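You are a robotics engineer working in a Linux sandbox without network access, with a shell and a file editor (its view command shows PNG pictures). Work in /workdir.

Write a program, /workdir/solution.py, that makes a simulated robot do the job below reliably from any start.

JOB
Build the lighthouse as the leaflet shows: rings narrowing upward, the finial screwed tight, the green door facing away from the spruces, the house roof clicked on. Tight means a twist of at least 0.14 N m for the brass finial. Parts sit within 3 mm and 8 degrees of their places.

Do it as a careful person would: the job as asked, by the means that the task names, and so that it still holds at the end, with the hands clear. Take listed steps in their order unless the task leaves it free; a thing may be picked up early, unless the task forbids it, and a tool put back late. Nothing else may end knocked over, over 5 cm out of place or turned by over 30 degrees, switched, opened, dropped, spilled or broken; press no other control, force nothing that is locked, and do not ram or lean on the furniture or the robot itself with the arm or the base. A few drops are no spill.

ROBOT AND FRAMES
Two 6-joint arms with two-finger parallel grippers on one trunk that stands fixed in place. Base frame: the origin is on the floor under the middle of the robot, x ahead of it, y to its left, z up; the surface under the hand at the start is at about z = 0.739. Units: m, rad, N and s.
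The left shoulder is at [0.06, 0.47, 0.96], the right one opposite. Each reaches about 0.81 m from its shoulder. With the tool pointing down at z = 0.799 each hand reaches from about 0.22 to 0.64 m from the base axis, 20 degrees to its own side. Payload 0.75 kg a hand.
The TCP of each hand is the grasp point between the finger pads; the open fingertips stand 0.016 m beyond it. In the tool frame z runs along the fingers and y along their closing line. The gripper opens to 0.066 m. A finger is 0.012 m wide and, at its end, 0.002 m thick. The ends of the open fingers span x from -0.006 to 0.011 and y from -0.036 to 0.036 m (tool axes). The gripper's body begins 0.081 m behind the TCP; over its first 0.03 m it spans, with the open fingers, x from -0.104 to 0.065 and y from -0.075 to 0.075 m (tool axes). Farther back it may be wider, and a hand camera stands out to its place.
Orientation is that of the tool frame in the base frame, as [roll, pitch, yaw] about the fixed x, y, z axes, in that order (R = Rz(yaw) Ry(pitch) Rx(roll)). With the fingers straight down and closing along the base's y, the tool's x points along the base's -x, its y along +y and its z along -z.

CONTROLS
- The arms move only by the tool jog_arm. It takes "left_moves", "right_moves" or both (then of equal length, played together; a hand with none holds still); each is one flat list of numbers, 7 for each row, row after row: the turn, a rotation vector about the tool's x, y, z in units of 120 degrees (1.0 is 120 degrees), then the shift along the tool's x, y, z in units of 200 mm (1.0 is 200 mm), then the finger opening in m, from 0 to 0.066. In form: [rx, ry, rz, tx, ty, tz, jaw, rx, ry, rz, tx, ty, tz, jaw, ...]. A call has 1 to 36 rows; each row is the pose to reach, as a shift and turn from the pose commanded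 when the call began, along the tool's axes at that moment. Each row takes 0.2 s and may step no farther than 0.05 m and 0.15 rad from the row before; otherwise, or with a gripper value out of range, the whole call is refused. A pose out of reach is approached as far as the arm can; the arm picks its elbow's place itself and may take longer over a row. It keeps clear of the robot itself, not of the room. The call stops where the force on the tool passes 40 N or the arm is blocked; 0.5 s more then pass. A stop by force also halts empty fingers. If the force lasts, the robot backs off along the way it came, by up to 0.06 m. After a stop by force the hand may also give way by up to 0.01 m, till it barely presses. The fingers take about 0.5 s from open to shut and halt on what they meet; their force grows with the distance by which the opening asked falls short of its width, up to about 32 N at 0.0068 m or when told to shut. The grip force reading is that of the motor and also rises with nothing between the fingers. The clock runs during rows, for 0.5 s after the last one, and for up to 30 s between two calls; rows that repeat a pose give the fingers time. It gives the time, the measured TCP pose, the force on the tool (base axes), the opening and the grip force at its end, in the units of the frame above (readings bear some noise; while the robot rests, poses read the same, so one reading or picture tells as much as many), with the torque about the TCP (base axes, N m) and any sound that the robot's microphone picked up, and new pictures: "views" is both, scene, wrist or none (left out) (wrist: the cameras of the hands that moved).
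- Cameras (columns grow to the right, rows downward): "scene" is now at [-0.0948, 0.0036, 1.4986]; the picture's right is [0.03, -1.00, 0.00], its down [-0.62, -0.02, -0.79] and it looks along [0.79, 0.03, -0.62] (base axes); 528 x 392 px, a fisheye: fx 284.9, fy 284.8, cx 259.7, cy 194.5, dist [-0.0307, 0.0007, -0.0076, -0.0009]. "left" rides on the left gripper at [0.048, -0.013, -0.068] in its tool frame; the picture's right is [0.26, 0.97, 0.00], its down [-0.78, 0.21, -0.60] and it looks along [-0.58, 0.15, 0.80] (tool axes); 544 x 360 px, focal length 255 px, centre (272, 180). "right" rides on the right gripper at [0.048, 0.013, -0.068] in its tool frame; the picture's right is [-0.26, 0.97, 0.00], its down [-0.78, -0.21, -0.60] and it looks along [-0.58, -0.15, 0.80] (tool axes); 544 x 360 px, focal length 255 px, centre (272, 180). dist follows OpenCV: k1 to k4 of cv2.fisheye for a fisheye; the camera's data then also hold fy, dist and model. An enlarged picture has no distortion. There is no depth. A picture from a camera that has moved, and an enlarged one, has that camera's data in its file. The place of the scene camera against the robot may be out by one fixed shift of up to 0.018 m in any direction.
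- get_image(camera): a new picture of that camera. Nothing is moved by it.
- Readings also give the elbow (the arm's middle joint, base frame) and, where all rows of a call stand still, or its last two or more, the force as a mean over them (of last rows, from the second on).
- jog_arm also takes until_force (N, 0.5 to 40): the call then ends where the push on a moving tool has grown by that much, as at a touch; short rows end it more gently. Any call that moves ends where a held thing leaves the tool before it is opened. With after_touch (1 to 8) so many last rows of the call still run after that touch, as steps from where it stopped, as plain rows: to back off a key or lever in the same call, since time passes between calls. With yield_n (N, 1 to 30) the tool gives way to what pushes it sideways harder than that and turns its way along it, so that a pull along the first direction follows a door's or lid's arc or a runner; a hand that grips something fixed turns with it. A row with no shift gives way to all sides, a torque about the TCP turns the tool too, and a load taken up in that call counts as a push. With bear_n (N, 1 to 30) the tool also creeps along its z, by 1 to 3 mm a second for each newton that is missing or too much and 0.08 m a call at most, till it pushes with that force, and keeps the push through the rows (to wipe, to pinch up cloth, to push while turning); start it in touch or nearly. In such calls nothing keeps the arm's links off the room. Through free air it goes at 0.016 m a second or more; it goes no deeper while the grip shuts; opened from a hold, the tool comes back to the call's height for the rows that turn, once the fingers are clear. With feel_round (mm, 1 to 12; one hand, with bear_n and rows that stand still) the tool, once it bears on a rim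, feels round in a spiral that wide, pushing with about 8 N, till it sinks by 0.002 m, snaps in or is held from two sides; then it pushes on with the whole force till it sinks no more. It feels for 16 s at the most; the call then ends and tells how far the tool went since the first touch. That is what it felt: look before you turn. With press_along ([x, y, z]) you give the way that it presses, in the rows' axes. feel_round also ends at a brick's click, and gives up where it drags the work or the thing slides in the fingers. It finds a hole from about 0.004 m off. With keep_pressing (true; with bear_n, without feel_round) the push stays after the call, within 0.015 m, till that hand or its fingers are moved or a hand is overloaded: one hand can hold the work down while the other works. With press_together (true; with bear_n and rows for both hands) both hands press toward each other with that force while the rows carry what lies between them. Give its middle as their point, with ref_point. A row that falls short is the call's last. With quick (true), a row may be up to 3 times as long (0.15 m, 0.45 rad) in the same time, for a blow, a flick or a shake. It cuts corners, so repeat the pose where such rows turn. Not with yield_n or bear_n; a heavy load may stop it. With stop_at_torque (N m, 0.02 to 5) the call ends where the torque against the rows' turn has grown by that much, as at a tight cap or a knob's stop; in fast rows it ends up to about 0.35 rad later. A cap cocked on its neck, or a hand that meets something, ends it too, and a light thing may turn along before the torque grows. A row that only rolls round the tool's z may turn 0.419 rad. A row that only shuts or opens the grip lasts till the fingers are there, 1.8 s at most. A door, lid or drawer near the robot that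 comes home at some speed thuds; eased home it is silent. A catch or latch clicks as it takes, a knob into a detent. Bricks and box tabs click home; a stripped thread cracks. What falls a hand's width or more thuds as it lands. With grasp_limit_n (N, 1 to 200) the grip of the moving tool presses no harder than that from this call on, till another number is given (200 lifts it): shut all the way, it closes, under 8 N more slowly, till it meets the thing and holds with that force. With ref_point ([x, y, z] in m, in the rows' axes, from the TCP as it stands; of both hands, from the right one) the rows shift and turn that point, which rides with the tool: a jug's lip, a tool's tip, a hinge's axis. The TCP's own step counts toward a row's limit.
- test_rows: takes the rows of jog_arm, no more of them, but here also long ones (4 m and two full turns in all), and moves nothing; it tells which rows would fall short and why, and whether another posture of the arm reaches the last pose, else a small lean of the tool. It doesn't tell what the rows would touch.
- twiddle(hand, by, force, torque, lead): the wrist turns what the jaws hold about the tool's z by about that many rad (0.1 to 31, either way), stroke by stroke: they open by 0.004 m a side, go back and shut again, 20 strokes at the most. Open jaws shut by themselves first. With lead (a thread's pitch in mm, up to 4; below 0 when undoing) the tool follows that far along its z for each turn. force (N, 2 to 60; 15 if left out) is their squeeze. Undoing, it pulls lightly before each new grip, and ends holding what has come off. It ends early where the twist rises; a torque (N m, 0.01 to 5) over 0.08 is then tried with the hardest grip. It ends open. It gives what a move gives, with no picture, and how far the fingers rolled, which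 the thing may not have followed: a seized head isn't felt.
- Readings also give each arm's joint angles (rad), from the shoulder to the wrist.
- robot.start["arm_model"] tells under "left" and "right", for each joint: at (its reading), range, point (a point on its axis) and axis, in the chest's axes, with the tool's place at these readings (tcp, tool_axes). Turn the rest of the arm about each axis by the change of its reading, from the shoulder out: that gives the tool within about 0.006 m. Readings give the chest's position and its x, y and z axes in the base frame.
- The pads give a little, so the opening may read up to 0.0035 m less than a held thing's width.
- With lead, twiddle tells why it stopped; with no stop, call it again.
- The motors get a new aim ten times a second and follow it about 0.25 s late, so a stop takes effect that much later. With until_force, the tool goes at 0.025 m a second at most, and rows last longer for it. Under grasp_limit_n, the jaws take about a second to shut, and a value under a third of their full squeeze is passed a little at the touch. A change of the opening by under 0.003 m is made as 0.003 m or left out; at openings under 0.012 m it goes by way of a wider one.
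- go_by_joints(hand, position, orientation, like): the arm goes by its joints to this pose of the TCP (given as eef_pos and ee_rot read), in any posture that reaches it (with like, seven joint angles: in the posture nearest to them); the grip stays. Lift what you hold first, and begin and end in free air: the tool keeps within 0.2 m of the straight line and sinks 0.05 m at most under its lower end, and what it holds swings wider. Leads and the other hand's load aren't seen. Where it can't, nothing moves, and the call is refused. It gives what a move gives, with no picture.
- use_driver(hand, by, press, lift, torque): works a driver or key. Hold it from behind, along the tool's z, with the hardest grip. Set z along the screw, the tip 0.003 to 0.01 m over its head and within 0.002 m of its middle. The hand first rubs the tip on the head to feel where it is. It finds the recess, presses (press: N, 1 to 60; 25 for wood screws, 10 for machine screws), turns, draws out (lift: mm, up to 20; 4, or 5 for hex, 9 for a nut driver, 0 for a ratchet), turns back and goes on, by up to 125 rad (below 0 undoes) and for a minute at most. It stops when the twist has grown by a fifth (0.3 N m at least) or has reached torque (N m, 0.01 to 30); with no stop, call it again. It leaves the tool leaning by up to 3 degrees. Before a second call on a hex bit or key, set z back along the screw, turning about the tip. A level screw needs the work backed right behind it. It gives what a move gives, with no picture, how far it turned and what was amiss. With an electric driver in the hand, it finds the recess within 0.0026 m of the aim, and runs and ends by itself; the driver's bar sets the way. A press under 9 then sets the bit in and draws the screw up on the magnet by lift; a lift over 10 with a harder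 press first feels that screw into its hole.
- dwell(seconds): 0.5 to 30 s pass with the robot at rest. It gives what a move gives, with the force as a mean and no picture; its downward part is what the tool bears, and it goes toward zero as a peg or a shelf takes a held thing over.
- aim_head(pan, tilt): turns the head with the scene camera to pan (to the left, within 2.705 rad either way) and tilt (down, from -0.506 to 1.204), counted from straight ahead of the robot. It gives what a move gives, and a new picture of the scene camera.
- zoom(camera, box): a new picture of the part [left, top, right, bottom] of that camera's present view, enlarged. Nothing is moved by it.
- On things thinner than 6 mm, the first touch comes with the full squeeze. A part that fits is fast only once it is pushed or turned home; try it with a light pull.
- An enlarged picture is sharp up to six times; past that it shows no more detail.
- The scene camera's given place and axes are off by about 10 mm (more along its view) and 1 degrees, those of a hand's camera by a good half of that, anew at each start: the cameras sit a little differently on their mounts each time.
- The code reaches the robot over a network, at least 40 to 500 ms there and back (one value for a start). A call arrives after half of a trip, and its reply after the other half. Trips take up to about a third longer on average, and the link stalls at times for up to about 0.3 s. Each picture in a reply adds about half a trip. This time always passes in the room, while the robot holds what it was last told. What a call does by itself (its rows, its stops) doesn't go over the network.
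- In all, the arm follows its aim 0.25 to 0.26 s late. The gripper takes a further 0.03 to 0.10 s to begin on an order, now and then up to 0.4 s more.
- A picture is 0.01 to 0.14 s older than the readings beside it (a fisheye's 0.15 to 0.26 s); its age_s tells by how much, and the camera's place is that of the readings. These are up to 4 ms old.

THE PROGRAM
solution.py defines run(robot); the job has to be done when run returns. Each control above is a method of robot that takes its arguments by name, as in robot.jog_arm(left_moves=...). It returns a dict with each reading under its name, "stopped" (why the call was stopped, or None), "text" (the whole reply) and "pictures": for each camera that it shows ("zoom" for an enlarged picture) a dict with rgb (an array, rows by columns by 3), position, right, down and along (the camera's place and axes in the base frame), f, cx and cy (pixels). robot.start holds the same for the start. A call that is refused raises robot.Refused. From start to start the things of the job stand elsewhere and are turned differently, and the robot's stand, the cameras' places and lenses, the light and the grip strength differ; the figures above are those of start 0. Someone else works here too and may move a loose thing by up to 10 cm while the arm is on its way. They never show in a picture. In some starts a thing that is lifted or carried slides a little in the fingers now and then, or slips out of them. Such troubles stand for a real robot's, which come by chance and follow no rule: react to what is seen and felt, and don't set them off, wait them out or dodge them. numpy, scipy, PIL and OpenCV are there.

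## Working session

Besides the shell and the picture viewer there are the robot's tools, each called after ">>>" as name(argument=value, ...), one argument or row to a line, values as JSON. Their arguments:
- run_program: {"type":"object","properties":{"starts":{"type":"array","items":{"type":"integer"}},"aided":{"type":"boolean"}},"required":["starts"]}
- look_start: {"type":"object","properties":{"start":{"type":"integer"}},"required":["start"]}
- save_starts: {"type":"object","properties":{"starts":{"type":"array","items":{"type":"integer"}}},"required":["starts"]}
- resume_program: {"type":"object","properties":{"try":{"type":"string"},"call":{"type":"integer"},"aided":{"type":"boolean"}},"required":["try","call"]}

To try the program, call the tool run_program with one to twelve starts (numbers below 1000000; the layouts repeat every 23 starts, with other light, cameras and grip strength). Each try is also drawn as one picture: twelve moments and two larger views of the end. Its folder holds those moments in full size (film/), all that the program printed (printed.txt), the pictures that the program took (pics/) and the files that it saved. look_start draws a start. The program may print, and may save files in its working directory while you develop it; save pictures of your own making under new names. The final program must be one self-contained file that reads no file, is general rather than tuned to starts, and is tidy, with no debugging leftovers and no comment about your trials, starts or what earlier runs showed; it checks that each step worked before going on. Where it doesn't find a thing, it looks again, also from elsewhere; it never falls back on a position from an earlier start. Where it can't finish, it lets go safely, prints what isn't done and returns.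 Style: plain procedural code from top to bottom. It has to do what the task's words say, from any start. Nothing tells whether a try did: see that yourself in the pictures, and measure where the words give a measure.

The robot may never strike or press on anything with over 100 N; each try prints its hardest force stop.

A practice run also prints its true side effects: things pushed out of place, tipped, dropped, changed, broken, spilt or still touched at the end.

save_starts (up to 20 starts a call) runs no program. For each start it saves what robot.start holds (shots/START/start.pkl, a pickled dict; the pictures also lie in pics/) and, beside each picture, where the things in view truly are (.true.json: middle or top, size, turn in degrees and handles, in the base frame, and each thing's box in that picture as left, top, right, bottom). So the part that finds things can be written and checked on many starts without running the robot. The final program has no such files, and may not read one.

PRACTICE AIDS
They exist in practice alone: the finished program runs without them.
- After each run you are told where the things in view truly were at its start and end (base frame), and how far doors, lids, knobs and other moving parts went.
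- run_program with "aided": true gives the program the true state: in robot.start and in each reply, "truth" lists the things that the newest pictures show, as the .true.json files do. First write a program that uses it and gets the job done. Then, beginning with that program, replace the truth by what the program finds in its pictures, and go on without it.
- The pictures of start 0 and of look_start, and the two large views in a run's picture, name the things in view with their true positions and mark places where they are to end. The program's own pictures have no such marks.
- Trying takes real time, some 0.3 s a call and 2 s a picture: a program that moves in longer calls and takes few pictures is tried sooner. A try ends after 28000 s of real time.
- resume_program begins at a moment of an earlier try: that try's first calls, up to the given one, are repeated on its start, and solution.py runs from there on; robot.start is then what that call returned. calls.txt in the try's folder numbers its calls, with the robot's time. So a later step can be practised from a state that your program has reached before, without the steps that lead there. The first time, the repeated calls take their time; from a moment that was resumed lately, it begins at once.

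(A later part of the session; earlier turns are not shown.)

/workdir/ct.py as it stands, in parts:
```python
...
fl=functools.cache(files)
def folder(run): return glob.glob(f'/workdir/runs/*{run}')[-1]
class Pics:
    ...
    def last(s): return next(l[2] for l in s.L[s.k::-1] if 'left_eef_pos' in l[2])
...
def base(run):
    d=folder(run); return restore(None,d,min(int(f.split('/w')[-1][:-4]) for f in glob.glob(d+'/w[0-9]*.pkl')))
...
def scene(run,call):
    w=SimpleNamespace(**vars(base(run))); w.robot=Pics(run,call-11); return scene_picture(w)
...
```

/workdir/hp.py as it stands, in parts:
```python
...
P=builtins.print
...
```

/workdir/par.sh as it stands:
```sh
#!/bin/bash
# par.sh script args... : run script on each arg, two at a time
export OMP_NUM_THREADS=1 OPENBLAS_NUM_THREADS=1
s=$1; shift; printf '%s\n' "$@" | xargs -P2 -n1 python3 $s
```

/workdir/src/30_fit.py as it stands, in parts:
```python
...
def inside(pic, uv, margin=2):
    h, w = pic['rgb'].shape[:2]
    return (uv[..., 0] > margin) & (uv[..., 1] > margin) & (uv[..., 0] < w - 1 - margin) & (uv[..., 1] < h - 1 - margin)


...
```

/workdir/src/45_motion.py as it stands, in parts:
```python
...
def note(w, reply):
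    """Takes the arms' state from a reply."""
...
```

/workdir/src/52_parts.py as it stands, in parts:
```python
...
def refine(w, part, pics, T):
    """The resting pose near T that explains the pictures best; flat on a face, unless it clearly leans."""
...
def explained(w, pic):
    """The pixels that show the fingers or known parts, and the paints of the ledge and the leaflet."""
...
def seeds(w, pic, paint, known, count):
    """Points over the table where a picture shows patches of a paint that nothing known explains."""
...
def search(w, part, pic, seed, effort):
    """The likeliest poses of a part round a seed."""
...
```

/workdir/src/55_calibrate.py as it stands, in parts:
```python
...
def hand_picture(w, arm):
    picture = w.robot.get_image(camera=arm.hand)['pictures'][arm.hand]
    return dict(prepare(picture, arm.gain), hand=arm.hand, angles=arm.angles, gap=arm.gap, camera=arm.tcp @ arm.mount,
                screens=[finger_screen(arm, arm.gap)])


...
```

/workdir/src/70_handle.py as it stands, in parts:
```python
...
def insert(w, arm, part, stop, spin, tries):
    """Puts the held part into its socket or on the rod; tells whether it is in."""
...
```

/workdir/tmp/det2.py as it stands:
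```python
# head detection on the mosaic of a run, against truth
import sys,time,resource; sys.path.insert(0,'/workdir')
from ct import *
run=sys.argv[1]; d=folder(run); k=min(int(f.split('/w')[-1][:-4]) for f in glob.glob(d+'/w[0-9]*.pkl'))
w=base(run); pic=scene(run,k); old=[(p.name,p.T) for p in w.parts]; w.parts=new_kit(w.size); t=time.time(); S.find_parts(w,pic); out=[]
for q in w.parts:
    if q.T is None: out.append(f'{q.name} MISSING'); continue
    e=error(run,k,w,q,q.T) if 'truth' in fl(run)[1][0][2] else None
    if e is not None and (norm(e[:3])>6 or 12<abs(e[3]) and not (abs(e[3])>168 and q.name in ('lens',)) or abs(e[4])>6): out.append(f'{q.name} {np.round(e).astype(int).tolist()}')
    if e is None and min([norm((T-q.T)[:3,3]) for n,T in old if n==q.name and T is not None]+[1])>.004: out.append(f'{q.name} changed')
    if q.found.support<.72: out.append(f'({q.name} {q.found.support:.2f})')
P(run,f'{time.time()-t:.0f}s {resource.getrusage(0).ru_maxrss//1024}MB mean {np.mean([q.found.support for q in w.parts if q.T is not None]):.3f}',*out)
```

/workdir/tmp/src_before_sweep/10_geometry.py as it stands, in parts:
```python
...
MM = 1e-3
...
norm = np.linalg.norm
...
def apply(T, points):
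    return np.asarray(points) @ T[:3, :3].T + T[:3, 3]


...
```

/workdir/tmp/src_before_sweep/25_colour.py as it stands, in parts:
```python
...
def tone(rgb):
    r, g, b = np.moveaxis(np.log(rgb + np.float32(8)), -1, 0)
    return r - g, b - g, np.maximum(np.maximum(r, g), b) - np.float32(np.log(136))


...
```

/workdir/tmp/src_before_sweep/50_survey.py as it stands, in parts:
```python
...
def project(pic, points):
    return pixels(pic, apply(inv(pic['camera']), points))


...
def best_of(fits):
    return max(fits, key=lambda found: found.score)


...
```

View /workdir/tmp/a.png

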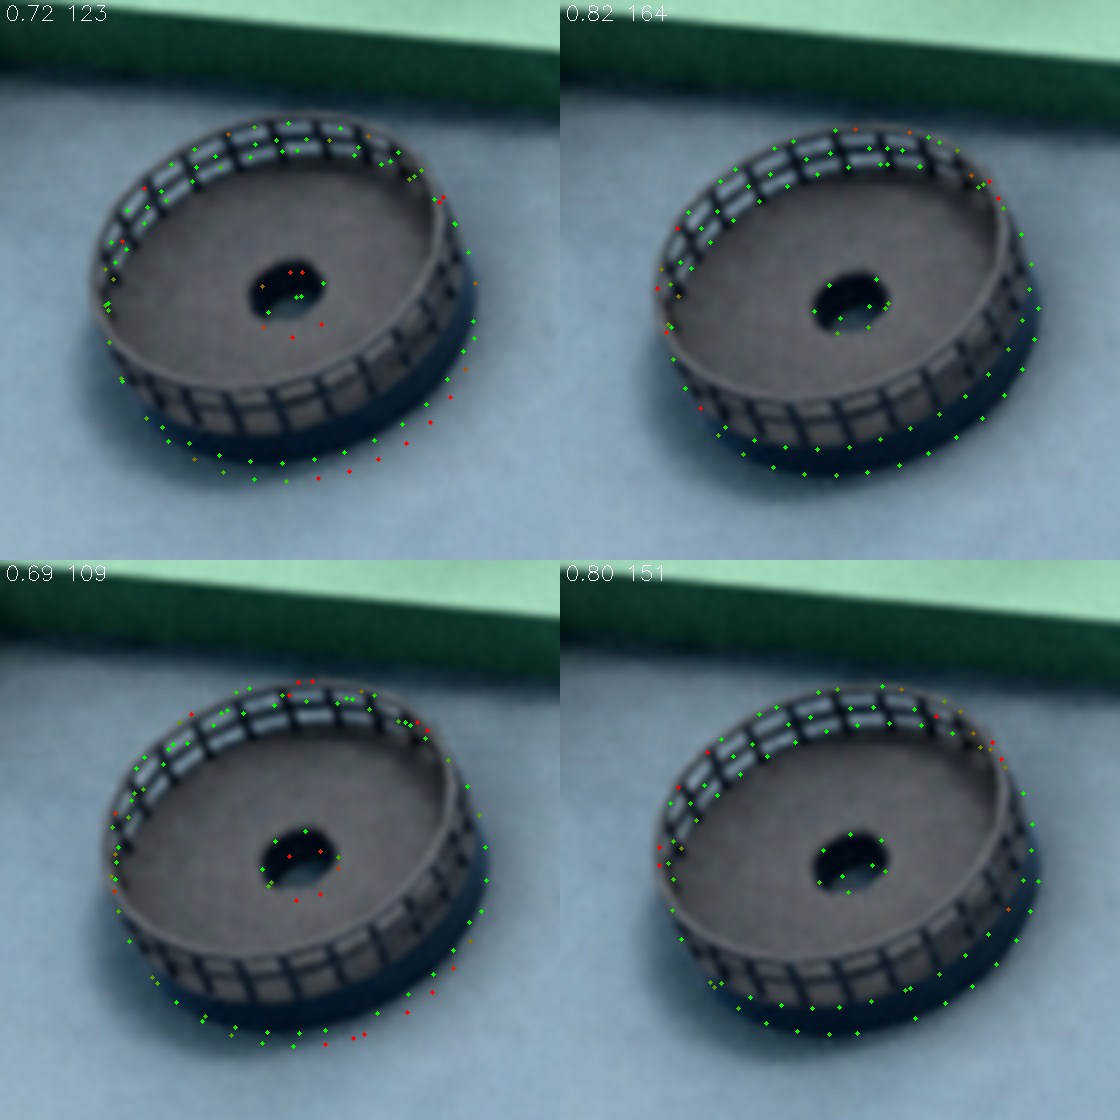

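```bash
cd /workdir && cat > tmp/g3.py <<'E'
import sys; sys.path.insert(0,'/workdir')
from ct import *
run='030_start40'; d=folder(run); k=min(int(f.split('/w')[-1][:-4]) for f in glob.glob(d+'/w[0-9]*.pkl'))
w=base(run); pic=scene(run,k); pic['tone']=tone(pic['rgb']); p=[p for p in w.parts if p.name=='gallery'][0]
T=refine(w,p,[pic],best_of(search(w,p,pic,np.array([.416,.316,.757]),0)).T).T
F,L=fl(run); n=0
for i,l in enumerate(L):
    if i>k and l[0]=='get_image' and l[1].get('camera')=='left':
        w.robot=Pics(run,i-1); note(w,w.robot.last()); arm=w.arms['left']; arm.held=None
        hpic=hand_picture(w,arm); uv=project(hpic,apply(T,p.middle[None,None]))
        if inside(hpic,uv,50).all() and arm.gap>.06:
            f=refine(w,p,[pic,hpic],T); f1=refine(w,p,[hpic],T); hpic['tone']=tone(hpic['rgb'])
            P(i,np.round(uv).ravel(),round(norm((hpic['camera']-T)[:3,3]),2),f'{f.support:.2f} {f1.support:.2f}',np.round((f.T-T)[:3,3]/MM,1),np.round(seeds(w,hpic,BLACK,explained(w,hpic),2),3)[:,:2].tolist()); n+=1
            if n>7: break
E
python3 tmp/g3.py 2>&1 | tail -9;  (./par.sh tmp/det2.py $(cat tmp/RUNS2) | sort | cut -c1-170 > tmp/det2_c.txt) 2>&1; cat tmp/det2_c.txt
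```

```text
574 [422.  72.] 0.17 0.82 0.89 [-0.7  0.7  0.1] [[0.428, 0.307], [0.446, 0.325]]
714 [486. 255.] 0.36 0.43 0.51 [ 0.4 -0.2 -0.1] [[0.611, 0.433], [0.635, 0.427]]
721 [116. 142.] 0.33 0.36 0.40 [-1.4 -1.  -0.2] [[0.446, 0.301], [0.245, 0.157]]
757 [486. 256.] 0.36 0.47 0.42 [-0.6 -0.6  0. ] [[0.614, 0.427], [0.638, 0.421]]
764 [117. 139.] 0.33 0.43 0.42 [-2.8 -3.6 -0.2] [[0.446, 0.304], [0.257, 0.16]]
800 [487. 254.] 0.36 0.40 0.47 [-0.3  0.3 -0. ] [[0.431, 0.292], [0.611, 0.424]]
807 [117. 141.] 0.33 0.40 0.51 [-1.  -0.7 -0.4] [[0.446, 0.301], [0.269, 0.151]]
843 [489. 255.] 0.36 0.45 0.49 [-0.8  0.1  0.1] [[0.614, 0.424], [0.434, 0.289]]
019_start0 20s 409MB mean 0.889
019_start3 31s 421MB mean 0.898
019_start5 23s 413MB mean 0.912
019_start7 24s 412MB mean 0.901
020_start2 35s 411MB mean 0.905 bell post changed
020_start4 23s 409MB mean 0.897 spruce changed
020_start6 22s 412MB mean 0.902
020_start9 49s 413MB mean 0.888
021_start1 22s 415MB mean 0.886
021_start10 31s 431MB mean 0.903 house [0, -1, 0, 0, -180]
021_start11 27s 411MB mean 0.916
021_start8 28s 416MB mean 0.894
027_start24 23s 410MB mean 0.891
027_start26 28s 417MB mean 0.896
027_start29 22s 419MB mean 0.887 shed [-10, 4, 1, 4, 0] large red ring [-9, 0, 0, 5, 0] medium red ring [-16, 0, 0, 1, 0] small red ring [-21, -1, 0, 0, 0] small white ri
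027_start33 23s 418MB mean 0.897 house [0, -1, -1, 0, 180] roof changed
028_start12 17s 387MB mean 0.906
028_start13 32s 388MB mean 0.874
028_start14 28s 387MB mean 0.899 spruce [-4, 1, 4, 1, 0]
028_start15 22s 388MB mean 0.895
028_start16 32s 388MB mean 0.876 (plinth 0.71)
028_start17 19s 382MB mean 0.888
028_start19 18s 388MB mean 0.895
028_start20 31s 387MB mean 0.888 bell post changed spruce changed shed [6, 0, -1, 0, 1] large white ring [-7, 1, 0, -1, 0] small red ring [-5, 5, 1, -1, 0]
028_start21 22s 395MB mean 0.897
028_start22 29s 387MB mean 0.891
029_start18 23s 387MB mean 0.903 plinth [1, 0, -1, 103, 0]
030_start37 25s 411MB mean 0.912
030_start40 18s 425MB mean 0.882
030_start41 21s 420MB mean 0.905
030_start43 29s 410MB mean 0.892 shed [7, -1, -1, 0, 1] large white ring [-6, -2, -1, 0, 0] small red ring [-7, 1, 0, 0, 0]
030_start44 22s 408MB mean 0.895 medium red ring [-16, -7, 15, 0, 0]
030_start45 23s 410MB mean 0.894
```

```bash
cd /workdir && cp tmp/det2_c.txt tmp/det2_b.txt; cat src/45_motion.py; sed -n 1,135p exp/head.py | cut -c1-200 | grep -n -E "wrap|for name in|CAP" | head -20
```

```text
# ---------------------------------------------------------------- moving the soft arms

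PLAY = np.array([3, 17, 7.5, 3, 3, 3.5]) * 1e-3  # rad by which friction holds each joint back
GIVE = np.array([0, 3.1, 1.5, 6, 8, 0]) * 1e-3  # rad by which each joint sinks under 1 N m of the arm's weight
# Spreads of what the readings do not show: the joints' zeros, their bending under load, the base's height and tilt.
FLAWS = np.array([8, 10, 10, 30, 30, 50, 1.5, 2, 3, 3, 2, 8, 8]) * 1e-3
PACE = 0.036  # m for each row through free air


class Mishap(Exception):
    """A step has not gone as planned."""


def read_pose(reply, hand):
    roll, pitch, yaw = reply[hand + '_ee_rot']
    return pose(about(2, yaw) @ about(1, pitch) @ about(0, roll), reply[hand + '_eef_pos'])


def new_arm(hand, start):
    angles = joints_for(hand, read_pose(start, hand))
    picture = prepare(start['pictures'][hand])
    return SimpleNamespace(hand=hand, command=links(hand, angles - GIVE * weight_torque(hand, angles))[0], jaw=WIDE,
                           flaws=0 * FLAWS, play=0.8 * PLAY, way=np.zeros(6), gain=np.ones(3),
                           load=NO_LOAD, held=None, pace=PACE, mount=inv(read_pose(start, hand)) @ picture['given'])


def true_pose(hand, angles, flaws):
    T = links(hand, angles + flaws[:6] + np.pad(flaws[6:10], 1) * weight_torque(hand, angles))[0]
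    return pose(turn([*flaws[11:13], 0]), SHOULDER[hand] + flaws[10] * Z) @ shifted(T, -SHOULDER[hand])


def true_angles(arm, angles):
    """The joint angles at which a flawless arm would have its tool where this one has it at these readings."""
    return joints_for(arm.hand, true_pose(arm.hand, angles, arm.flaws))


def read_angles(arm, q):
    """The readings at which the tool is where a flawless arm has it at q."""
    base = pose(turn([*arm.flaws[11:13], 0]), SHOULDER[arm.hand] + arm.flaws[10] * Z)
    angles = joints_for(arm.hand, shifted(inv(base) @ links(arm.hand, q)[0], SHOULDER[arm.hand])) - arm.flaws[:6]
    return angles - np.pad(arm.flaws[6:10], 1) * weight_torque(arm.hand, angles)


def note(w, reply):
    """Takes the arms' state from a reply."""
    for hand, arm in w.arms.items():
        arm.angles = joints_for(hand, read_pose(reply, hand))
        arm.q = true_angles(arm, arm.angles)
        arm.tcp, arm.gap = links(hand, arm.q)[0], reply[hand + '_finger_gap']
        arm.force = np.array(reply.get(hand + '_mean force', reply[hand + '_contact_force']))
        arm.torque = np.array(reply[hand + '_torque'])
    w.reply, w.clicked = reply, w.clicked or 'snap' in reply['text']
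    return reply


def send(w, arm, commands, **options):
    """Plays commanded joint angles as rows of jog_arm."""
    knots = [joints_for(arm.hand, arm.command), *np.clip(commands, LOWEST - 0.12, HIGHEST + [0.1, 0.015, 0.1, 0.1, 0.08, 0.1])]
    poses = links(arm.hand, np.concatenate([spaced(arm.hand, pair, 0.047)[1:] for pair in zip(knots, knots[1:])]))[0]
    for k in range(0, len(poses), 36):
        rows = [[*turn_vector(T) / (120 * DEG), *T[:3, 3] / 0.2, arm.jaw] for T in inv(arm.command) @ poses[k:k + 36]]
        reply = note(w, w.robot.jog_arm(**{arm.hand + '_moves': np.ravel(rows).tolist()}, **options))
        arm.command = poses[k:k + 36][-1]
        if reply['stopped'] or 'out of reach' in reply['text']:
            arm.command, arm.aim = read_pose(reply, arm.hand), arm.q
            raise Mishap(reply['stopped'] or 'a pose was out of reach')


def lag(arm, angles, way):
    """How far the joints read from their commands; way tells, from -1 to 1, how each is pulled against its friction."""
    return GIVE * weight_torque(arm.hand, angles) - arm.play * way


def drive(w, arm, knots, step, **options):
    """Moves through true joint angles, leading each joint by its lag; returns the readings to be expected."""
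    path = read_angles(arm, spaced(arm.hand, knots, step, ease=step > 0.01))
    ways = [arm.way]
    for change in np.diff(path, axis=0):
        ways.append(np.clip(ways[-1] + change / 0.0015, -1, 1))
    arm.way, arm.aim = ways[-1], knots[-1]
    commands = (path - lag(arm, path, np.array(ways)))[1:]
    send(w, arm, [*commands, commands[-1]], **options)
    return path[-1]


def follow(w, arm, knots, step):
    """Moves through free air and learns from where the joints come to rest how the command has drifted."""
    expected = drive(w, arm, [arm.q, *knots], step)
    miss = np.clip(arm.angles - expected, -0.1, 0.1) * (np.abs(arm.way) > 0.9)
    arm.command = nudged(arm.command, 0.6 * difference(*links(arm.hand, np.array([expected + miss, expected]))[0]))
    arm.play = np.clip(arm.play - 0.2 * np.clip(miss, -0.01, 0.01) * arm.way, 0.2 * PLAY, 2 * PLAY)


def line(hand, q, T):
    """Joint angles along the straight way of the tool from q to T."""
    start = links(hand, q)[0]
    return joints_for(hand, np.array([nudged(start, t * difference(T, start)) for t in np.linspace(0, 1, 9)[1:]]))


def move(w, arm, T, step=0.004):
    follow(w, arm, line(arm.hand, arm.q, T), step)


def onward(w, arm, shifts, step=0.002):
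    """Moves on from the last aim by one shift after another, wherever the tool is held back."""
    knots = [arm.aim]
    for shift in shifts:
        knots += list(line(arm.hand, knots[-1], shifted(links(arm.hand, knots[-1])[0], shift)))
    drive(w, arm, knots, step)


def relax(w, arm):
    """Takes the push off the joints, so that friction holds them where they are."""
    arm.way = np.zeros(6)
    drive(w, arm, [arm.q, arm.q], MM)


def travel(w, arm, goal, room=None):
    follow(w, arm, route(w, room or obstacles(w), arm, goal), arm.pace)


def grip(w, arm, jaw, force=200):
    arm.jaw = jaw
    send(w, arm, [joints_for(arm.hand, arm.command)] * 2, grasp_limit_n=force)


def other_arm(w, arm):
    return w.arms[HANDS[arm.hand == 'left']]


def park(w, arm):
    """Takes an arm out of the way, where it is also told its pose afresh."""
    goal = joints_for(arm.hand, tool([0.25, 0.68 * SIDE[arm.hand], 1.0], 40 * DEG * SIDE[arm.hand]))
    if np.abs(goal - arm.q).max() > 0.2:
        follow(w, arm, [goal] if w.furniture is None else route(w, obstacles(w), arm, goal), arm.pace)
        arm.command = links(arm.hand, goal)[0]
        note(w, w.robot.go_by_joints(hand=arm.hand, position=arm.command[:3, 3].tolist(), like=list(w.reply[arm.hand + '_joint angles']),
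                                     orientation=Rotation.from_matrix(arm.command[:3, :3]).as_euler('xyz').tolist()))


6:CAP = [1500, 4200, 2]; LOG = []; TR = open('trace.txt', 'a', buffering=1) if os.getcwd() != '/workdir' else None; T0 = time.time(); SHORT = []
19:            if len(LOG) > CAP[0] or t - T0 > CAP[1] or sum('NOT DONE' in x for x in SHORT) >= CAP[2]: raise SystemError('cap')
63:def wrap(name, before=None, after=None):
74:wrap('work_at', _mount); wrap('get_bearings', None, lambda r, b, w: save(w, f'w{len(LOG) - 1}.pkl'))
75:wrap('sweep_for', None, lambda r, b, w, part: print('sweep', part.name, r and f'{r[0].hand} {r[2] / MM} lean {np.arccos(min(-r[1][2, 2], 1)) / DEG:.0f} h {(r[1][2, 3] - w.table) / MM:.0f}'))
81:wrap('plan', None, _plan)
84:wrap('refine', None, _refine)
85:wrap('find_parts', lambda w, *a: [p for p in w.parts if p.T is None], lambda r, b, w, *a: [(tr('found', p.name, None if p.T is None else f'{p.T[:3, 3] / MM} tilt {np.arccos(min(p.T[2, 2], 1)) / DEG:.0
86:wrap('grip', None, lambda r, b, w, arm, jaw, *a: tr('grip', jaw, a, f'gap {arm.gap / MM:.1f}', 'off', (inv(links(arm.hand, arm.aim)[0]) @ arm.tcp)[:3, 3] / MM, 'F', arm.force))
87:wrap('look_in_hand', lambda w, arm, *a: arm.held, lambda r, b, w, arm, part, pic: (tr('inhand', diff(arm.held, b, part.middle), f'{r.support:.2f}'), shot(r.sights, f'hand {r.support:.2f}')))
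88:wrap('look_at_seat', None, lambda r, b, w, arm, *a: (tr('seat', diff(r.change, np.eye(4), arm.tcp[:3, 3]), [(len(s['hit']), round(float(s['support']), 2)) for s in r.sights]), shot(r.sights, 'seat')))
91:wrap('enter', _enter); wrap('set_down', _enter)
92:wrap('approach', None, lambda r, b, w, arm, T, h: tr('  appr', (arm.tcp - REF[0])[:3, 3] / MM, 'aim', (T - REF[0])[:2, 3] / MM, 'rot', turn_vector(arm.tcp @ inv(T)) / DEG, 'F', arm.force))
93:wrap('onward', None, lambda r, b, w, arm, s, *a: tr('  on', np.round(np.sum(s, 0)[2] / MM, 1), (arm.tcp - REF[0])[:3, 3] / MM, 'lag', round((arm.tcp - links(arm.hand, arm.aim)[0])[2, 3] / MM, 1), 'F',
94:wrap('sits', None, lambda r, b, part, T, goal, *a: norm((T - goal)[:3, 3]) < .04 and tr('sits', r, diff(T, goal, part.middle)))
95:wrap('watch_ledge', None, lambda r, b, w: r > .7 * MM and (print if r > 3 * MM else tr)(f'ledge moved {r / MM:.1f}'))
96:wrap('confirm', None, lambda r, b, w, arm, part: (tr('confirm', part.done, [round(float(s['support']), 2) for s in r.sights]), shot(r.sights, f'conf {part.done}'), part.done or print('unconfirmed', pa
97:wrap('calibrate', None, lambda r, b, w, *a: tr('calibrated', w.size, w.table, *[a.flaws * 1e3 for a in w.arms.values()]))
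99:wrap('swing', None, lambda r, b, w, arm, axis, angle, *a, **k: state(w, arm, f'  swing {angle / DEG:.0f}'))
100:wrap('let_go', lambda w, arm, *a: state(w, arm, 'let go'))
```

```bash
cd /workdir && cat src/80_tow.py; grep -h -c is_caught runs/0{27,30}*/trace.txt | tr '\n' ' '; grep -n "is_caught" runs/030_start41/trace.txt | head -5 | cut -c1-150
```

```text
# ---------------------------------------------------------------- drawing the ledge within reach

SWAY = 0.0145  # m2; how a ledge that is pulled by its rod shares its motion between sliding and turning


def towed(w, pull):
    """The poses through which the ledge trails when its rod is pulled along the table."""
    poses = [w.ledge]
    for _ in range(10):
        rod = apply(poses[-1], np.array([*ROD, 0]) * MM)
        yaw = np.cross(rod - poses[-1][:3, 3], pull / 10)[2] / SWAY
        poses.append(pose(about(2, yaw), rod + pull / 10) @ shifted(poses[-1], -rod))
    return poses


def overreach(w, ledge):
    """A cost for the places that lie far from the hand nearest to their part, and for a rod over which no hand can point straight down."""
    cost = 0
    for part in w.parts:
        if not part.done:
            spans = [norm((apply(ledge, part.seat / w.size) - SHOULDER[hand])[:2]) for hand in HANDS]
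            own = min(spans) if part.T is None else spans[int(part.T[1, 3] < 0)]
            cost += np.clip(own - 0.63, 0, 0.08) + 10 * max(min(spans) - (0.525 if part.name == 'finial' else 0.67), 0)
    return cost


def tracks_for(w, fixed, loose):
    """The tracks of the ledge, past fixed and loose things, that are worth their trouble; the best first."""
    stay, tracks = overreach(w, w.ledge) - 0.25, []
    for x, y in itertools.product(np.arange(-0.3, 0.05, 0.015), np.arange(-0.15, 0.16, 0.015)):
        if np.hypot(x, y) < stay:
            track = towed(w, np.array([x, y, 0]))
            cost = overreach(w, track[-1]) + np.hypot(x, y) + 30 * max(0.255 - apply(track[-1], LEDGE['V'])[:, 0].min(), 0)
            for points, weight in ((fixed, 100), (loose, 20)):
                if cost < stay:
                    free = [outside(LEDGE_RIM, apply(inv(T), points)).min() for T in track]
                    cost += weight * max(0, *(np.minimum(free[0] + np.linspace(0, 0.015, len(free)), 0.018) - free))
            tracks += [(cost, track)] * bool(cost < stay)
    return [track for _, track in sorted(tracks, key=lambda pair: pair[0])]


def tow_for(w):
    """An arm, and its joint angles along the way, to draw the ledge nearer by the foot of the rod or the rings on it."""
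    fixed = np.concatenate([np.linspace(*w.leaflet), *(apply(T, shell(PAD['V'], 0.01)) for T in w.mats)])
    loose = np.concatenate([w.leaflet, *(apply(part.T, part.shell[::10]) for part in w.parts if part.T is not None and not rides(w, part))])
    height, heading, lean, roll = np.array(list(itertools.product((43, 64, 85), range(0, 360, 15), (53, 60, 68, 76), (0, 180)))).T
    holds = tool((np.array([*ROD, DECK]) + np.outer(height, Z)) * MM * w.size, heading * DEG, lean * DEG, roll * DEG)
    tracks = tracks_for(w, fixed, loose)
    for track in tracks[::len(tracks) // 20 + 1]:
        room, around, best = obstacles(w), cKDTree(np.concatenate([fixed, loose])), (0,)
        tools = scaled(np.array(track), 1 / w.size) @ holds[:, None]
        for arm in w.arms.values():
            paths = joints_for(arm.hand, np.concatenate([way_in(tools[:, 0], 0)[:, 3:0:-1], tools], 1))
            for path, worth in zip(paths, np.minimum(leeway(paths).min(1), 0.25) / height):
                if worth > best[0]:
                    free = min(clearance(w, room, arm.hand, path[:4], WIDE).min(), clearance(w, around, arm.hand, path, WIDE).min() - 4 * MM)
                    best = max(best, (worth * np.clip(free / (8 * MM) - 0.3, 0, 1), arm, path), key=lambda option: option[0])
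        if best[0] > 0:
            return best[1:]


def fetch_ledge(w, arm, path):
    """Slides the ledge to where the hands can work on it."""
    w.tows += 1
    park(w, other_arm(w, arm))
    arm.jaw = arm.release = WIDE
    travel(w, arm, path[0])
    if watch_ledge(w) < 3 * MM:
        reach_in(w, arm, links(arm.hand, path[3])[0])
        grip(w, arm, 0.0)
        if arm.gap > 5 * MM:
            taken, aim = arm.tcp, links(arm.hand, path[-1])[0]
            drive(w, arm, path[3:], 0.008)
            onward(w, arm, [(aim - arm.tcp)[:3, 3] * [0.8, 0.8, 0]], 0.004)
            place_ledge(w, level_nudge(w.ledge, difference(arm.tcp @ inv(taken) @ w.ledge, w.ledge)[[0, 1, 5]]))
        let_go(w, arm, WIDE)
    park(w, arm)
    watch_ledge(w)
    review(w, scene_picture(w))
    put_hardest_first(w)


0 0 0 0 0 0 0 0 0 0 
```

```bash
cd /workdir && cat > tmp/tug.sh <<'E'
#!/bin/bash
# finial tries of a run: one line per try
for r in "$@"; do echo "== $r"; awk '/ finial/ && /^[0-9]+ +(==|work|mount|---)/{f=1} f' runs/$r/trace.txt > /tmp/x.txt; done
E
grep -n "finial" runs/030_start41/trace.txt | head -5 | cut -c1-200
```

```text
21:86 found finial [ 403.2 -323.6  733.9] tilt 0 0.81
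593:866 ===== finial 2038s
594:866 plan finial 1.8  g0.3r-23>-23G0
596:868 plan finial 2.0  g0.4r-23>-23G0
653:935 --- try 2 finial
```

```bash
cd /workdir && sed -n 596,656p runs/030_start41/trace.txt | cut -c1-130; for r in 030_start37 030_start43 030_start44 030_start45; do echo == $r; awk '/===== finial/{f=1} f&&/swing/{exit} f' runs/$r/trace.txt | grep -E "plan finial|enter" | tail -2 | cut -c1-160;  awk '/===== finial/{f=1} f&&/swing/{exit} f' runs/$r/trace.txt | grep -c appr;  awk '/===== finial/{f=1} f&&/let go/{exit} f' runs/$r/trace.txt | tail -9 | cut -c1-110; done
```

```text
868 plan finial 2.0  g0.4r-23>-23G0
874 grip 0.0 () gap 19.5 off [-0.1 -0.2  0. ] F [-3.4 -1.1  3.6]
875   on 15.0 [  66.  -395.2 -183.8] lag 1.1 F [ 0.9  1.1 -3.3]
876   on 25.0 [  64.8 -396.1 -159.5] lag 0.4 F [-0.7  0.8 -2.6]
878 inhand [-0.6 -0.2  0.1] [ 0.2 -1.  -0.1] 0.90
878 seat [0.8 0.3 0.6] [ 0.2 -0.1 -0. ] [(23, 0.77), (156, 0.9), (122, 0.72)]
880 inhand [-0.  -0.   0.1] [ 0.1 -0.2 -0. ] 0.90
880 seat [0.9 0.4 0.5] [ 0.3 -0.1  0.1] [(31, 0.7), (218, 0.87), (137, 0.69)]
880 enter q [1.11, 0.69, 0.81, -0.01, 1.26, 0.03] give 1.41
883   appr [-0.5 -0.1  1.6] aim [0. 0.] rot [ 0.1 -0.3  0.1] F [4.1 8.  1.2]
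884   on -2.8 [-0.6 -0.1  4.4] lag 4.8 F [-1.1 -1.3 -2. ]
885   on -2.8 [-0.7 -0.1  4.4] lag 7.6 F [-1.  -1.2 -1.8]
886   on 0.0 [-1.   0.7  5.5] lag 8.7 F [ 0.6  0.9 -1.2]
888   on 0.0 [-6.2  3.9  8.5] lag 3.0 F [-0.4 -1.8 -0.6]
889   on 0.0 [ 3.3 -0.3 10.2] lag 4.7 F [-1.7 -4.7 -3.3]
890   on 0.0 [-2.   2.4 10.1] lag 4.6 F [ 0.9  1.7 -0.6]
890 caught False []
893   appr [0.  0.6 2.2] aim [-0.5  1.1] rot [ 0.  0. -0.] F [0.7 1.2 1. ]
894   on -2.8 [ 0.4  0.3 -0.3] lag 0.0 F [-1.4 -1.7  0.5]
895   on -2.8 [ 0.4  0.3 -0.3] lag 2.8 F [-0.4 -1.1 -0.7]
896   on -2.8 [ 0.7  1.1 -2.2] lag 3.7 F [0.5 2.9 1.8]
897   on -2.8 [ 1.6  1.9 -4.1] lag 4.8 F [1.4 3.5 1.4]
899   on 0.0 [-4.1  5.1 -1.9] lag 2.2 F [-2.8 -5.2 -2.2]
900   on 0.0 [ 5.5  0.  -0.1] lag 3.9 F [-2.6 -5.8 -2. ]
901   on 0.0 [1.1 2.7 0.7] lag 4.7 F [-2.2 -6.3 -1.5]
901 caught False []
904   appr [ 0.6 -1.2  4.7] aim [ 0.3 -1.1] rot [-0.1  0.1 -0. ] F [3.4 6.8 1.4]
905   on -2.8 [ 0.  -2.3 -0.3] lag 0.1 F [4.2 8.3 0.2]
906   on -2.8 [ 0.9 -1.3 -1. ] lag 2.2 F [ 4.2  7.3 -0.1]
907   on -2.8 [ 1.1 -1.2 -0.9] lag 5.1 F [2.4 6.4 1.1]
908   on 0.0 [ 1.7 -1.2 -2.2] lag 3.8 F [1.2 5.3 0.2]
909   on -2.8 [ 1.6 -1.5 -2.3] lag 6.5 F [2.3 3.7 3.3]
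910   on -2.8 [ 1.7 -1.6 -2.3] lag 9.3 F [2.  4.5 5.6]
912   on 0.0 [ 1.1 -0.4 -2.6] lag -0.3 F [2.7 4.4 3. ]
913   on 0.0 [ 7.3 -3.7 -0.1] lag 2.3 F [-3.1 -5.4 -2.8]
914   on 0.0 [ 3.2 -1.5 -0.2] lag 2.2 F [2.9 2.1 1.2]
914 caught False []
916   on 7.6 [-0.3  0.  17.5] lag -2.1 F [-3.1 -6.6 -3. ]
917 inhand [-0. -0.  0.] [-0.  -0.3  0. ] 0.91
917 seat [0.9 0.9 0.5] [ 0.2 -0.   0.1] [(31, 0.75), (220, 0.87), (140, 0.67)]
919 inhand [ 0.  0. -0.] [-0.  -0.1  0. ] 0.92
919 seat [1.1 0.5 0.5] [ 0.3 -0.   0. ] [(31, 0.74), (219, 0.88), (138, 0.68)]
919 enter q [1.1, 0.7, 0.79, -0.01, 1.28, 0.03] give 1.41
922   appr [ 1.1 -0.2  4.9] aim [0. 0.] rot [ 0.3 -0.2 -0.1] F [3.3 7.8 1.6]
923   on -2.8 [ 0.2 -0.8 -2.2] lag -1.9 F [ 0.1  1.2 -1.2]
924   on -2.8 [ 0.6 -0.2 -1.9] lag 1.3 F [3.  7.6 1.3]
925   on -2.8 [ 0.6 -0.4 -2.4] lag 3.6 F [3. 7. 4.]
926   on -2.8 [ 0.7 -0.2 -2.4] lag 6.4 F [2.6 4.7 4.1]
927   on -2.8 [ 0.7 -0.2 -2.4] lag 9.2 F [2.1 6.4 6.5]
929   on 0.0 [ 0.4  0.1 -2.4] lag 0.0 F [ 1.3 -0.6  2. ]
930   on 0.0 [ 5.3 -2.9 -0.6] lag 1.8 F [-1.4 -4.2 -1.4]
931   on 0.0 [ 0.  -0.1 -0.6] lag 1.8 F [-1.3 -2.3 -1.4]
931 caught True []
932   on -2.8 [ 0.6  0.5 -2.4] lag 2.8 F [1.  3.  7.8]
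932 let go [-0.2  0.7  2.8] rot [ 0.3 -0.3 -0. ] F [1.  3.  7.8] M [-0.09, 0.03, 0.01] roll 0.015 gap 19.5 grip 33.6
934    ~ jog_arm heard: thud
934 grip 0.04864331203359657 () gap 48.4 off [ 0.5 -0.4 -0.9] F [-1.  -2.1 -1.1]
935 --- try 2 finial
935 sits True [0. 0. 0.] [-0. -0. 90.]
935 saved
935 stroke left lean 0 angle 300 [-0.95, 0.44, 1.29, 0.0, 1.41, -2.52]
== 030_start37
876 plan finial 1.3  g0.3r-0>-0G0
888 enter q [0.88, 0.54, 0.98, 0.02, 1.63, 0.64] give 0.92
1
892   on -1.8 [-0.3  0.4  1.3] lag 0.6 F [4.2 4.1 0.5]
893   on -1.8 [-0.2  0.7 -1. ] lag 0.1 F [5.  5.6 1. ]
894   on -1.8 [ 1.1 -0.5 -1.6] lag 1.4 F [3.6 4.9 2. ]
895   on -1.8 [ 1.  -0.2 -5.2] lag -0.4 F [3.9 6.  5.3]
897   on 0.0 [ 0.8 -0.2 -5.2] lag -0.0 F [-0.8 -5.2 -3.5]
898   on 0.0 [ 1.5 -0.7 -4.6] lag 0.7 F [-3.  -0.1 -1.7]
899   on 0.0 [ 1.  -0.8 -4.4] lag 0.8 F [-2.5 -3.1 -2.9]
899 caught True []
900   on -1.8 [ 1.4 -0.3 -5.2] lag 1.8 F [2.1 0.  8.2]
== 030_start43
866 plan finial 1.9  g0.3r-30>-30G0
878 enter q [1.07, 0.66, 0.85, 0.07, 1.13, -0.14] give 1.52
2
893   on -3.1 [-0.1  1.8 -1.1] lag 2.5 F [2.3 4.4 1. ]
894   on -3.1 [ 0.3  2.5 -1.9] lag 4.8 F [2.1 2.9 7.5]
895   on 0.0 [ 0.9  1.8 -1.8] lag 4.9 F [2.4 4.6 2.7]
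896   on -3.1 [ 1.   2.4 -4.3] lag 5.4 F [3.2 6.3 2.4]
898   on 0.0 [ 1.1  3.3 -3. ] lag 1.3 F [ 0.7 -0.5  0.1]
899   on 0.0 [ 1.8  2.2 -2.9] lag 1.4 F [-2.2 -2.2 -1.8]
900   on 0.0 [ 1.7  2.1 -3. ] lag 1.3 F [-0.7 -2.8 -1.8]
900 caught True []
901   on -3.1 [ 1.4  2.8 -7.1] lag 0.3 F [-1.9 -3.5 -1. ]
== 030_start44
786 plan finial 1.9  g0.3r-30>-30G0
798 enter q [1.04, 0.66, 0.92, -0.02, 1.06, 0.05] give 1.53
1
802   on -3.0 [ 0.7 -1.  -0.3] lag 0.2 F [-0.2  0.3  1.3]
803   on -3.0 [ 1.6  0.1 -0.5] lag 3.1 F [-0.5 -1.2  9.9]
804   on 0.0 [ 0.5  0.8 -0.9] lag 2.7 F [1.5 1.1 2.1]
805   on -3.1 [ 0.9  0.9 -4.7] lag 1.9 F [3.5 6.2 1.4]
807   on 0.0 [ 0.5  1.  -4.4] lag 0.3 F [ 1.6  0.3 -1.6]
808   on 0.0 [ 0.9  0.7 -4.4] lag 0.3 F [ 1.   2.4 -1.6]
809   on 0.0 [ 0.8  0.8 -4.5] lag 0.2 F [3.7 5.  0.9]
809 caught True []
810   on -3.1 [ 1.1  1.2 -4.9] lag 2.8 F [-0.1  0.1  5.2]
== 030_start45
834 plan finial 1.3  g0.2r-0>-0G0
847 enter q [0.96, 0.57, 1.0, 0.0, 1.57, 0.14] give 0.95
1
852   on -1.9 [-0.4  0.1 -1.2] lag 0.1 F [3.4 5.9 3.2]
853   on 0.0 [-0.3 -0.2 -0.5] lag 0.8 F [2.5 4.3 1.4]
854   on -1.9 [ 0.3 -0.3 -1. ] lag 2.2 F [2.9 3.9 1.8]
855   on -1.9 [ 0.4 -0.4 -1. ] lag 4.1 F [-0.3 -0.2  7.1]
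857   on 0.0 [ 0.1 -0.1 -1.1] lag -0.1 F [3.4 0.2 1.4]
858   on 0.0 [ 1.7 -0.3 -1.4] lag -0.4 F [0.  2.6 0.5]
859   on 0.0 [ 0.4  0.8 -1.4] lag -0.4 F [3.6 2.6 0.8]
859 caught True []
860   on -1.9 [ 0.8 -0.  -4.7] lag -1.8 F [4.1 5.7 6.8]
```

```bash
cd /workdir && grep -n "LOWEST\|HIGHEST" src/40_arm.py | cut -c1-200; grep -A6 "^def leeway" src/40_arm.py; sed -n 100,166p src/22_kit.py; python3 tmp/ins.py 027,030 | cut -c1-200 | tail -28
```

```text
9:LOWEST = np.array([-2.9, -1.7, 0.55, -2.9, 0.22, -2.9])
10:HIGHEST = np.array([2.9, 1.2, 2.7, 2.9, 2.1, 2.9])
55:    return np.minimum(q - LOWEST, HIGHEST - q).min(-1)
def leeway(q):
    """How far (rad) joint angles are from the nearest limit."""
    return np.minimum(q - LOWEST, HIGHEST - q).min(-1)


def jacobian(hand, q, point=(0, 0, 0)):
    """How a point of the tool moves with each joint."""

ROUND = 24
PEGGED = ('bell post', 'spruce', 'roof')
FASTENED = ('roof', 'finial')
ANY_ORDER = ('bell post', 'spruce', 'shed', 'house')  # these share one step of the leaflet
REVERSIBLE = ('plinth', 'lens', 'window')  # these look the same either way up
UNCLEAR_END_ON = dict(window=2.5, finial=1)  # costs of the grasps in which the hand's camera looks along these parts
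HOUSE_FOOT = DECK - POCKET_DEPTH
# Name, place on the ledge, height there, depth of its socket, turns that leave it as it was,
# and grips (closing axis, width, height, reluctance).
STEPS = [
    ('bell post', BELL_HOLE, DECK - 12, 12, ROUND, [(Y, 16, 23, 0), (Y, 18, 45, 3)]),
    *[('spruce', hole, DECK - 12, 12, ROUND, [(Y, 28, 25, 0), (Y, 22.6, 42, 1.5), (Y, 15, 57, 4)]) for hole in SPRUCE_HOLES],
    ('shed', SHED_POCKET, HOUSE_FOOT, POCKET_DEPTH, 2, [(X, 30.5, 17, 0), (Y, 28, 25, 1), (Z, 37, 18.5, 2)]),
    ('house', HOUSE_POCKET, HOUSE_FOOT, POCKET_DEPTH, 1, [(Y, 40, 20, 0), (X, 56, 20, 0), (Z, 36, 18, 2)]),
    ('roof', HOUSE_POCKET, HOUSE_FOOT + 36, 8, 2, [(X, 58, 9, 0), (Y, 46, 4, 1)]),
    ('chimney', HOUSE_POCKET, HOUSE_FOOT + 43.3, 16, 4, [(Y, 11.7, 26, 0), (Y, 11.7, 14, 1), (Z, 34, 17, 2)]),
    ('plinth', ROD, DECK, 0, ROUND, [(Y, 57, 6, 0)]),
    *[(name, ROD, DECK + 12 + 21 * k, 0, ROUND, [(Y, 53 - 2.8 * k, 10, 0)]) for k, name in enumerate(RINGS)],
    ('gallery', ROD, DECK + 138, 0, ROUND, [(Y, 53, 6, 0)]),
    ('lens', ROD, DECK + 146, 0, ROUND, [(Y, 26, 14, 0), (Z, 24, 12, 2)]),
    ('window', ROD, DECK + 146, 24, ROUND, [(Y, 34, 17, 0), (Z, 28, 14, 4)]),
    ('dome', ROD, DECK + 174, 0, ROUND, [(Y, 42, 3, 0)]),
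    ('finial', ROD, DECK + 194, 10, ROUND, [(Y, 22, 5.5, 0), (Y, 13.6, 18.6, 3), (Z, 25, 12.5, 5)]),
]


def faces_of(V, is_round):
    """The directions that point down when corners V, given from their centre of weight, rest firmly on a table."""
    normals = ConvexHull(V).equations[:, :3]
    if is_round:
        normals = np.outer(norm(normals[:, :2], axis=1), X) + normals * Z
    tipped = about(2, np.arange(8) * np.pi / 4) @ unit(Z + 0.5 * X)
    faces = []
    for n in sorted(normals, key=lambda n: (V @ n).max()):
        if all(n @ face < 0.98 for face in faces) and (V @ shortest_turn(Z, n) @ tipped.T).max(0).min() > (V @ n).max() - 0.3 * MM:
            faces.append(n)
    return faces


def new_part(step, size):
    name, at, height, socket, turns, grips = step
    mesh, blurred = (dict(meshes[name], V=meshes[name]['V'] * size) for meshes in (MESHES, BLURRED))
    a, b, c = mesh['V'][mesh['F']].transpose(1, 0, 2)
    area = norm(np.cross(b - a, c - a), axis=1)
    middle = area @ (a + b + c) / 3 / area.sum() * Z
    grasps, widths, costs = grasps_of(grips, size)
    costs += UNCLEAR_END_ON.get(name, 0) * (np.abs(grasps[:, 2, :3] @ [-0.55, 0, 0.83]) > 0.92)
    openings = np.minimum(np.ptp(mesh['V'] @ grasps[:, :3, 1].T, axis=0) + 0.012, WIDE)
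    faces = [face for face in faces_of(mesh['V'] - middle, turns == ROUND) if face[2] < 0.9 or name not in REVERSIBLE]
    return SimpleNamespace(
        name=name, mesh=mesh, blurred=blurred, middle=middle, radius=norm(mesh['V'] - middle, axis=1).max(),
        paints=np.flatnonzero(np.bincount(mesh['paint'], area * ~np.isin(mesh['paint'], (SHEEN, DARK, GLASS))) > 0.25 * area.sum()),
        shell=shell(mesh['V'], 2 * MM), faces=faces, round=turns == ROUND,
        seat=np.array([*at, height]) * MM * size, socket=(socket or ROD_STEP - height) * MM * size, on_rod=at == ROD, boxy=height == HOUSE_FOOT,
        turns=pose(about(2, np.arange(turns) * 2 * np.pi / turns)), grasps=grasps, widths=widths, openings=openings, costs=costs,
        T=None, seen=[], missed=[], blocked=0, tries=0, base=None, fast=name not in FASTENED, done=False)


def new_kit(size):
    parts = [new_part(step, size) for step in STEPS]
    for below, part in zip(parts, parts[1:]):
        if (below.seat[:2] == part.seat[:2]).all():
            part.base = below
    return parts


q2 0.8-0.9 give>0 n 5 tries 1.00 zrms 2.3 xy 0.91
q2 0.8-0.9 give>1.2 n 16 tries 1.44 zrms 2.0 xy 0.90
q2 0.9-1 give>0 n 15 tries 1.07 zrms 1.1 xy 0.86
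q2 0.9-1 give>1.2 n 22 tries 1.18 zrms 2.1 xy 1.02
q2 1-1.15 give>0 n 14 tries 1.36 zrms 1.2 xy 0.70
q2 1-1.15 give>1.2 n 28 tries 1.36 zrms 1.7 xy 1.04
q2 1.15-1.4 give>0 n 30 tries 1.23 zrms 1.5 xy 0.84
q2 1.15-1.4 give>1.2 n 32 tries 1.69 zrms 1.3 xy 1.02
q2 1.4-3 give>0 n 29 tries 1.14 zrms 0.9 xy 0.84
q2 1.4-3 give>1.2 n 4 tries 1.25 zrms 1.3 xy 1.43
bell post1111311113
chimney111111113
dome111011111
finial122131211
gallery11121111
house11234333333473311111112
large red ring131111111
large white ring2312111111
lens11111111
medium red ring1111111111
medium white ring111131111
plinth1113111111
roof1112111131
shed31112211231212312131
small red ring111111111
small white ring1111111112
spruce111311112111111112111111111
window11112111
```

```bash
cd /workdir && for r in runs/027* runs/030*; do echo -n "$r house "; awk '/===== /{f=($3=="house")} f' $r/trace.txt | grep -c "enter q"; done | tr '\n' ' '; echo;  for r in runs/027* runs/030*; do echo -n "${r:5} shed "; awk '/===== /{f=($3=="shed")} f' $r/trace.txt | grep -c "enter q"; done | tr '\n' ' '
```

```text
runs/027_start24 house 1 runs/027_start26 house 1 runs/027_start29 house 14 runs/027_start33 house 1 runs/030_start37 house 1 runs/030_start40 house 1 runs/030_start41 house 1 runs/030_start43 house 1 runs/030_start44 house 1 runs/030_start45 house 1 
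027_start24 shed 1 027_start26 shed 2 027_start29 shed 10 027_start33 shed 1 030_start37 shed 2 030_start40 shed 2 030_start41 shed 1 030_start43 shed 1 030_start44 shed 1 030_start45 shed 1 
```

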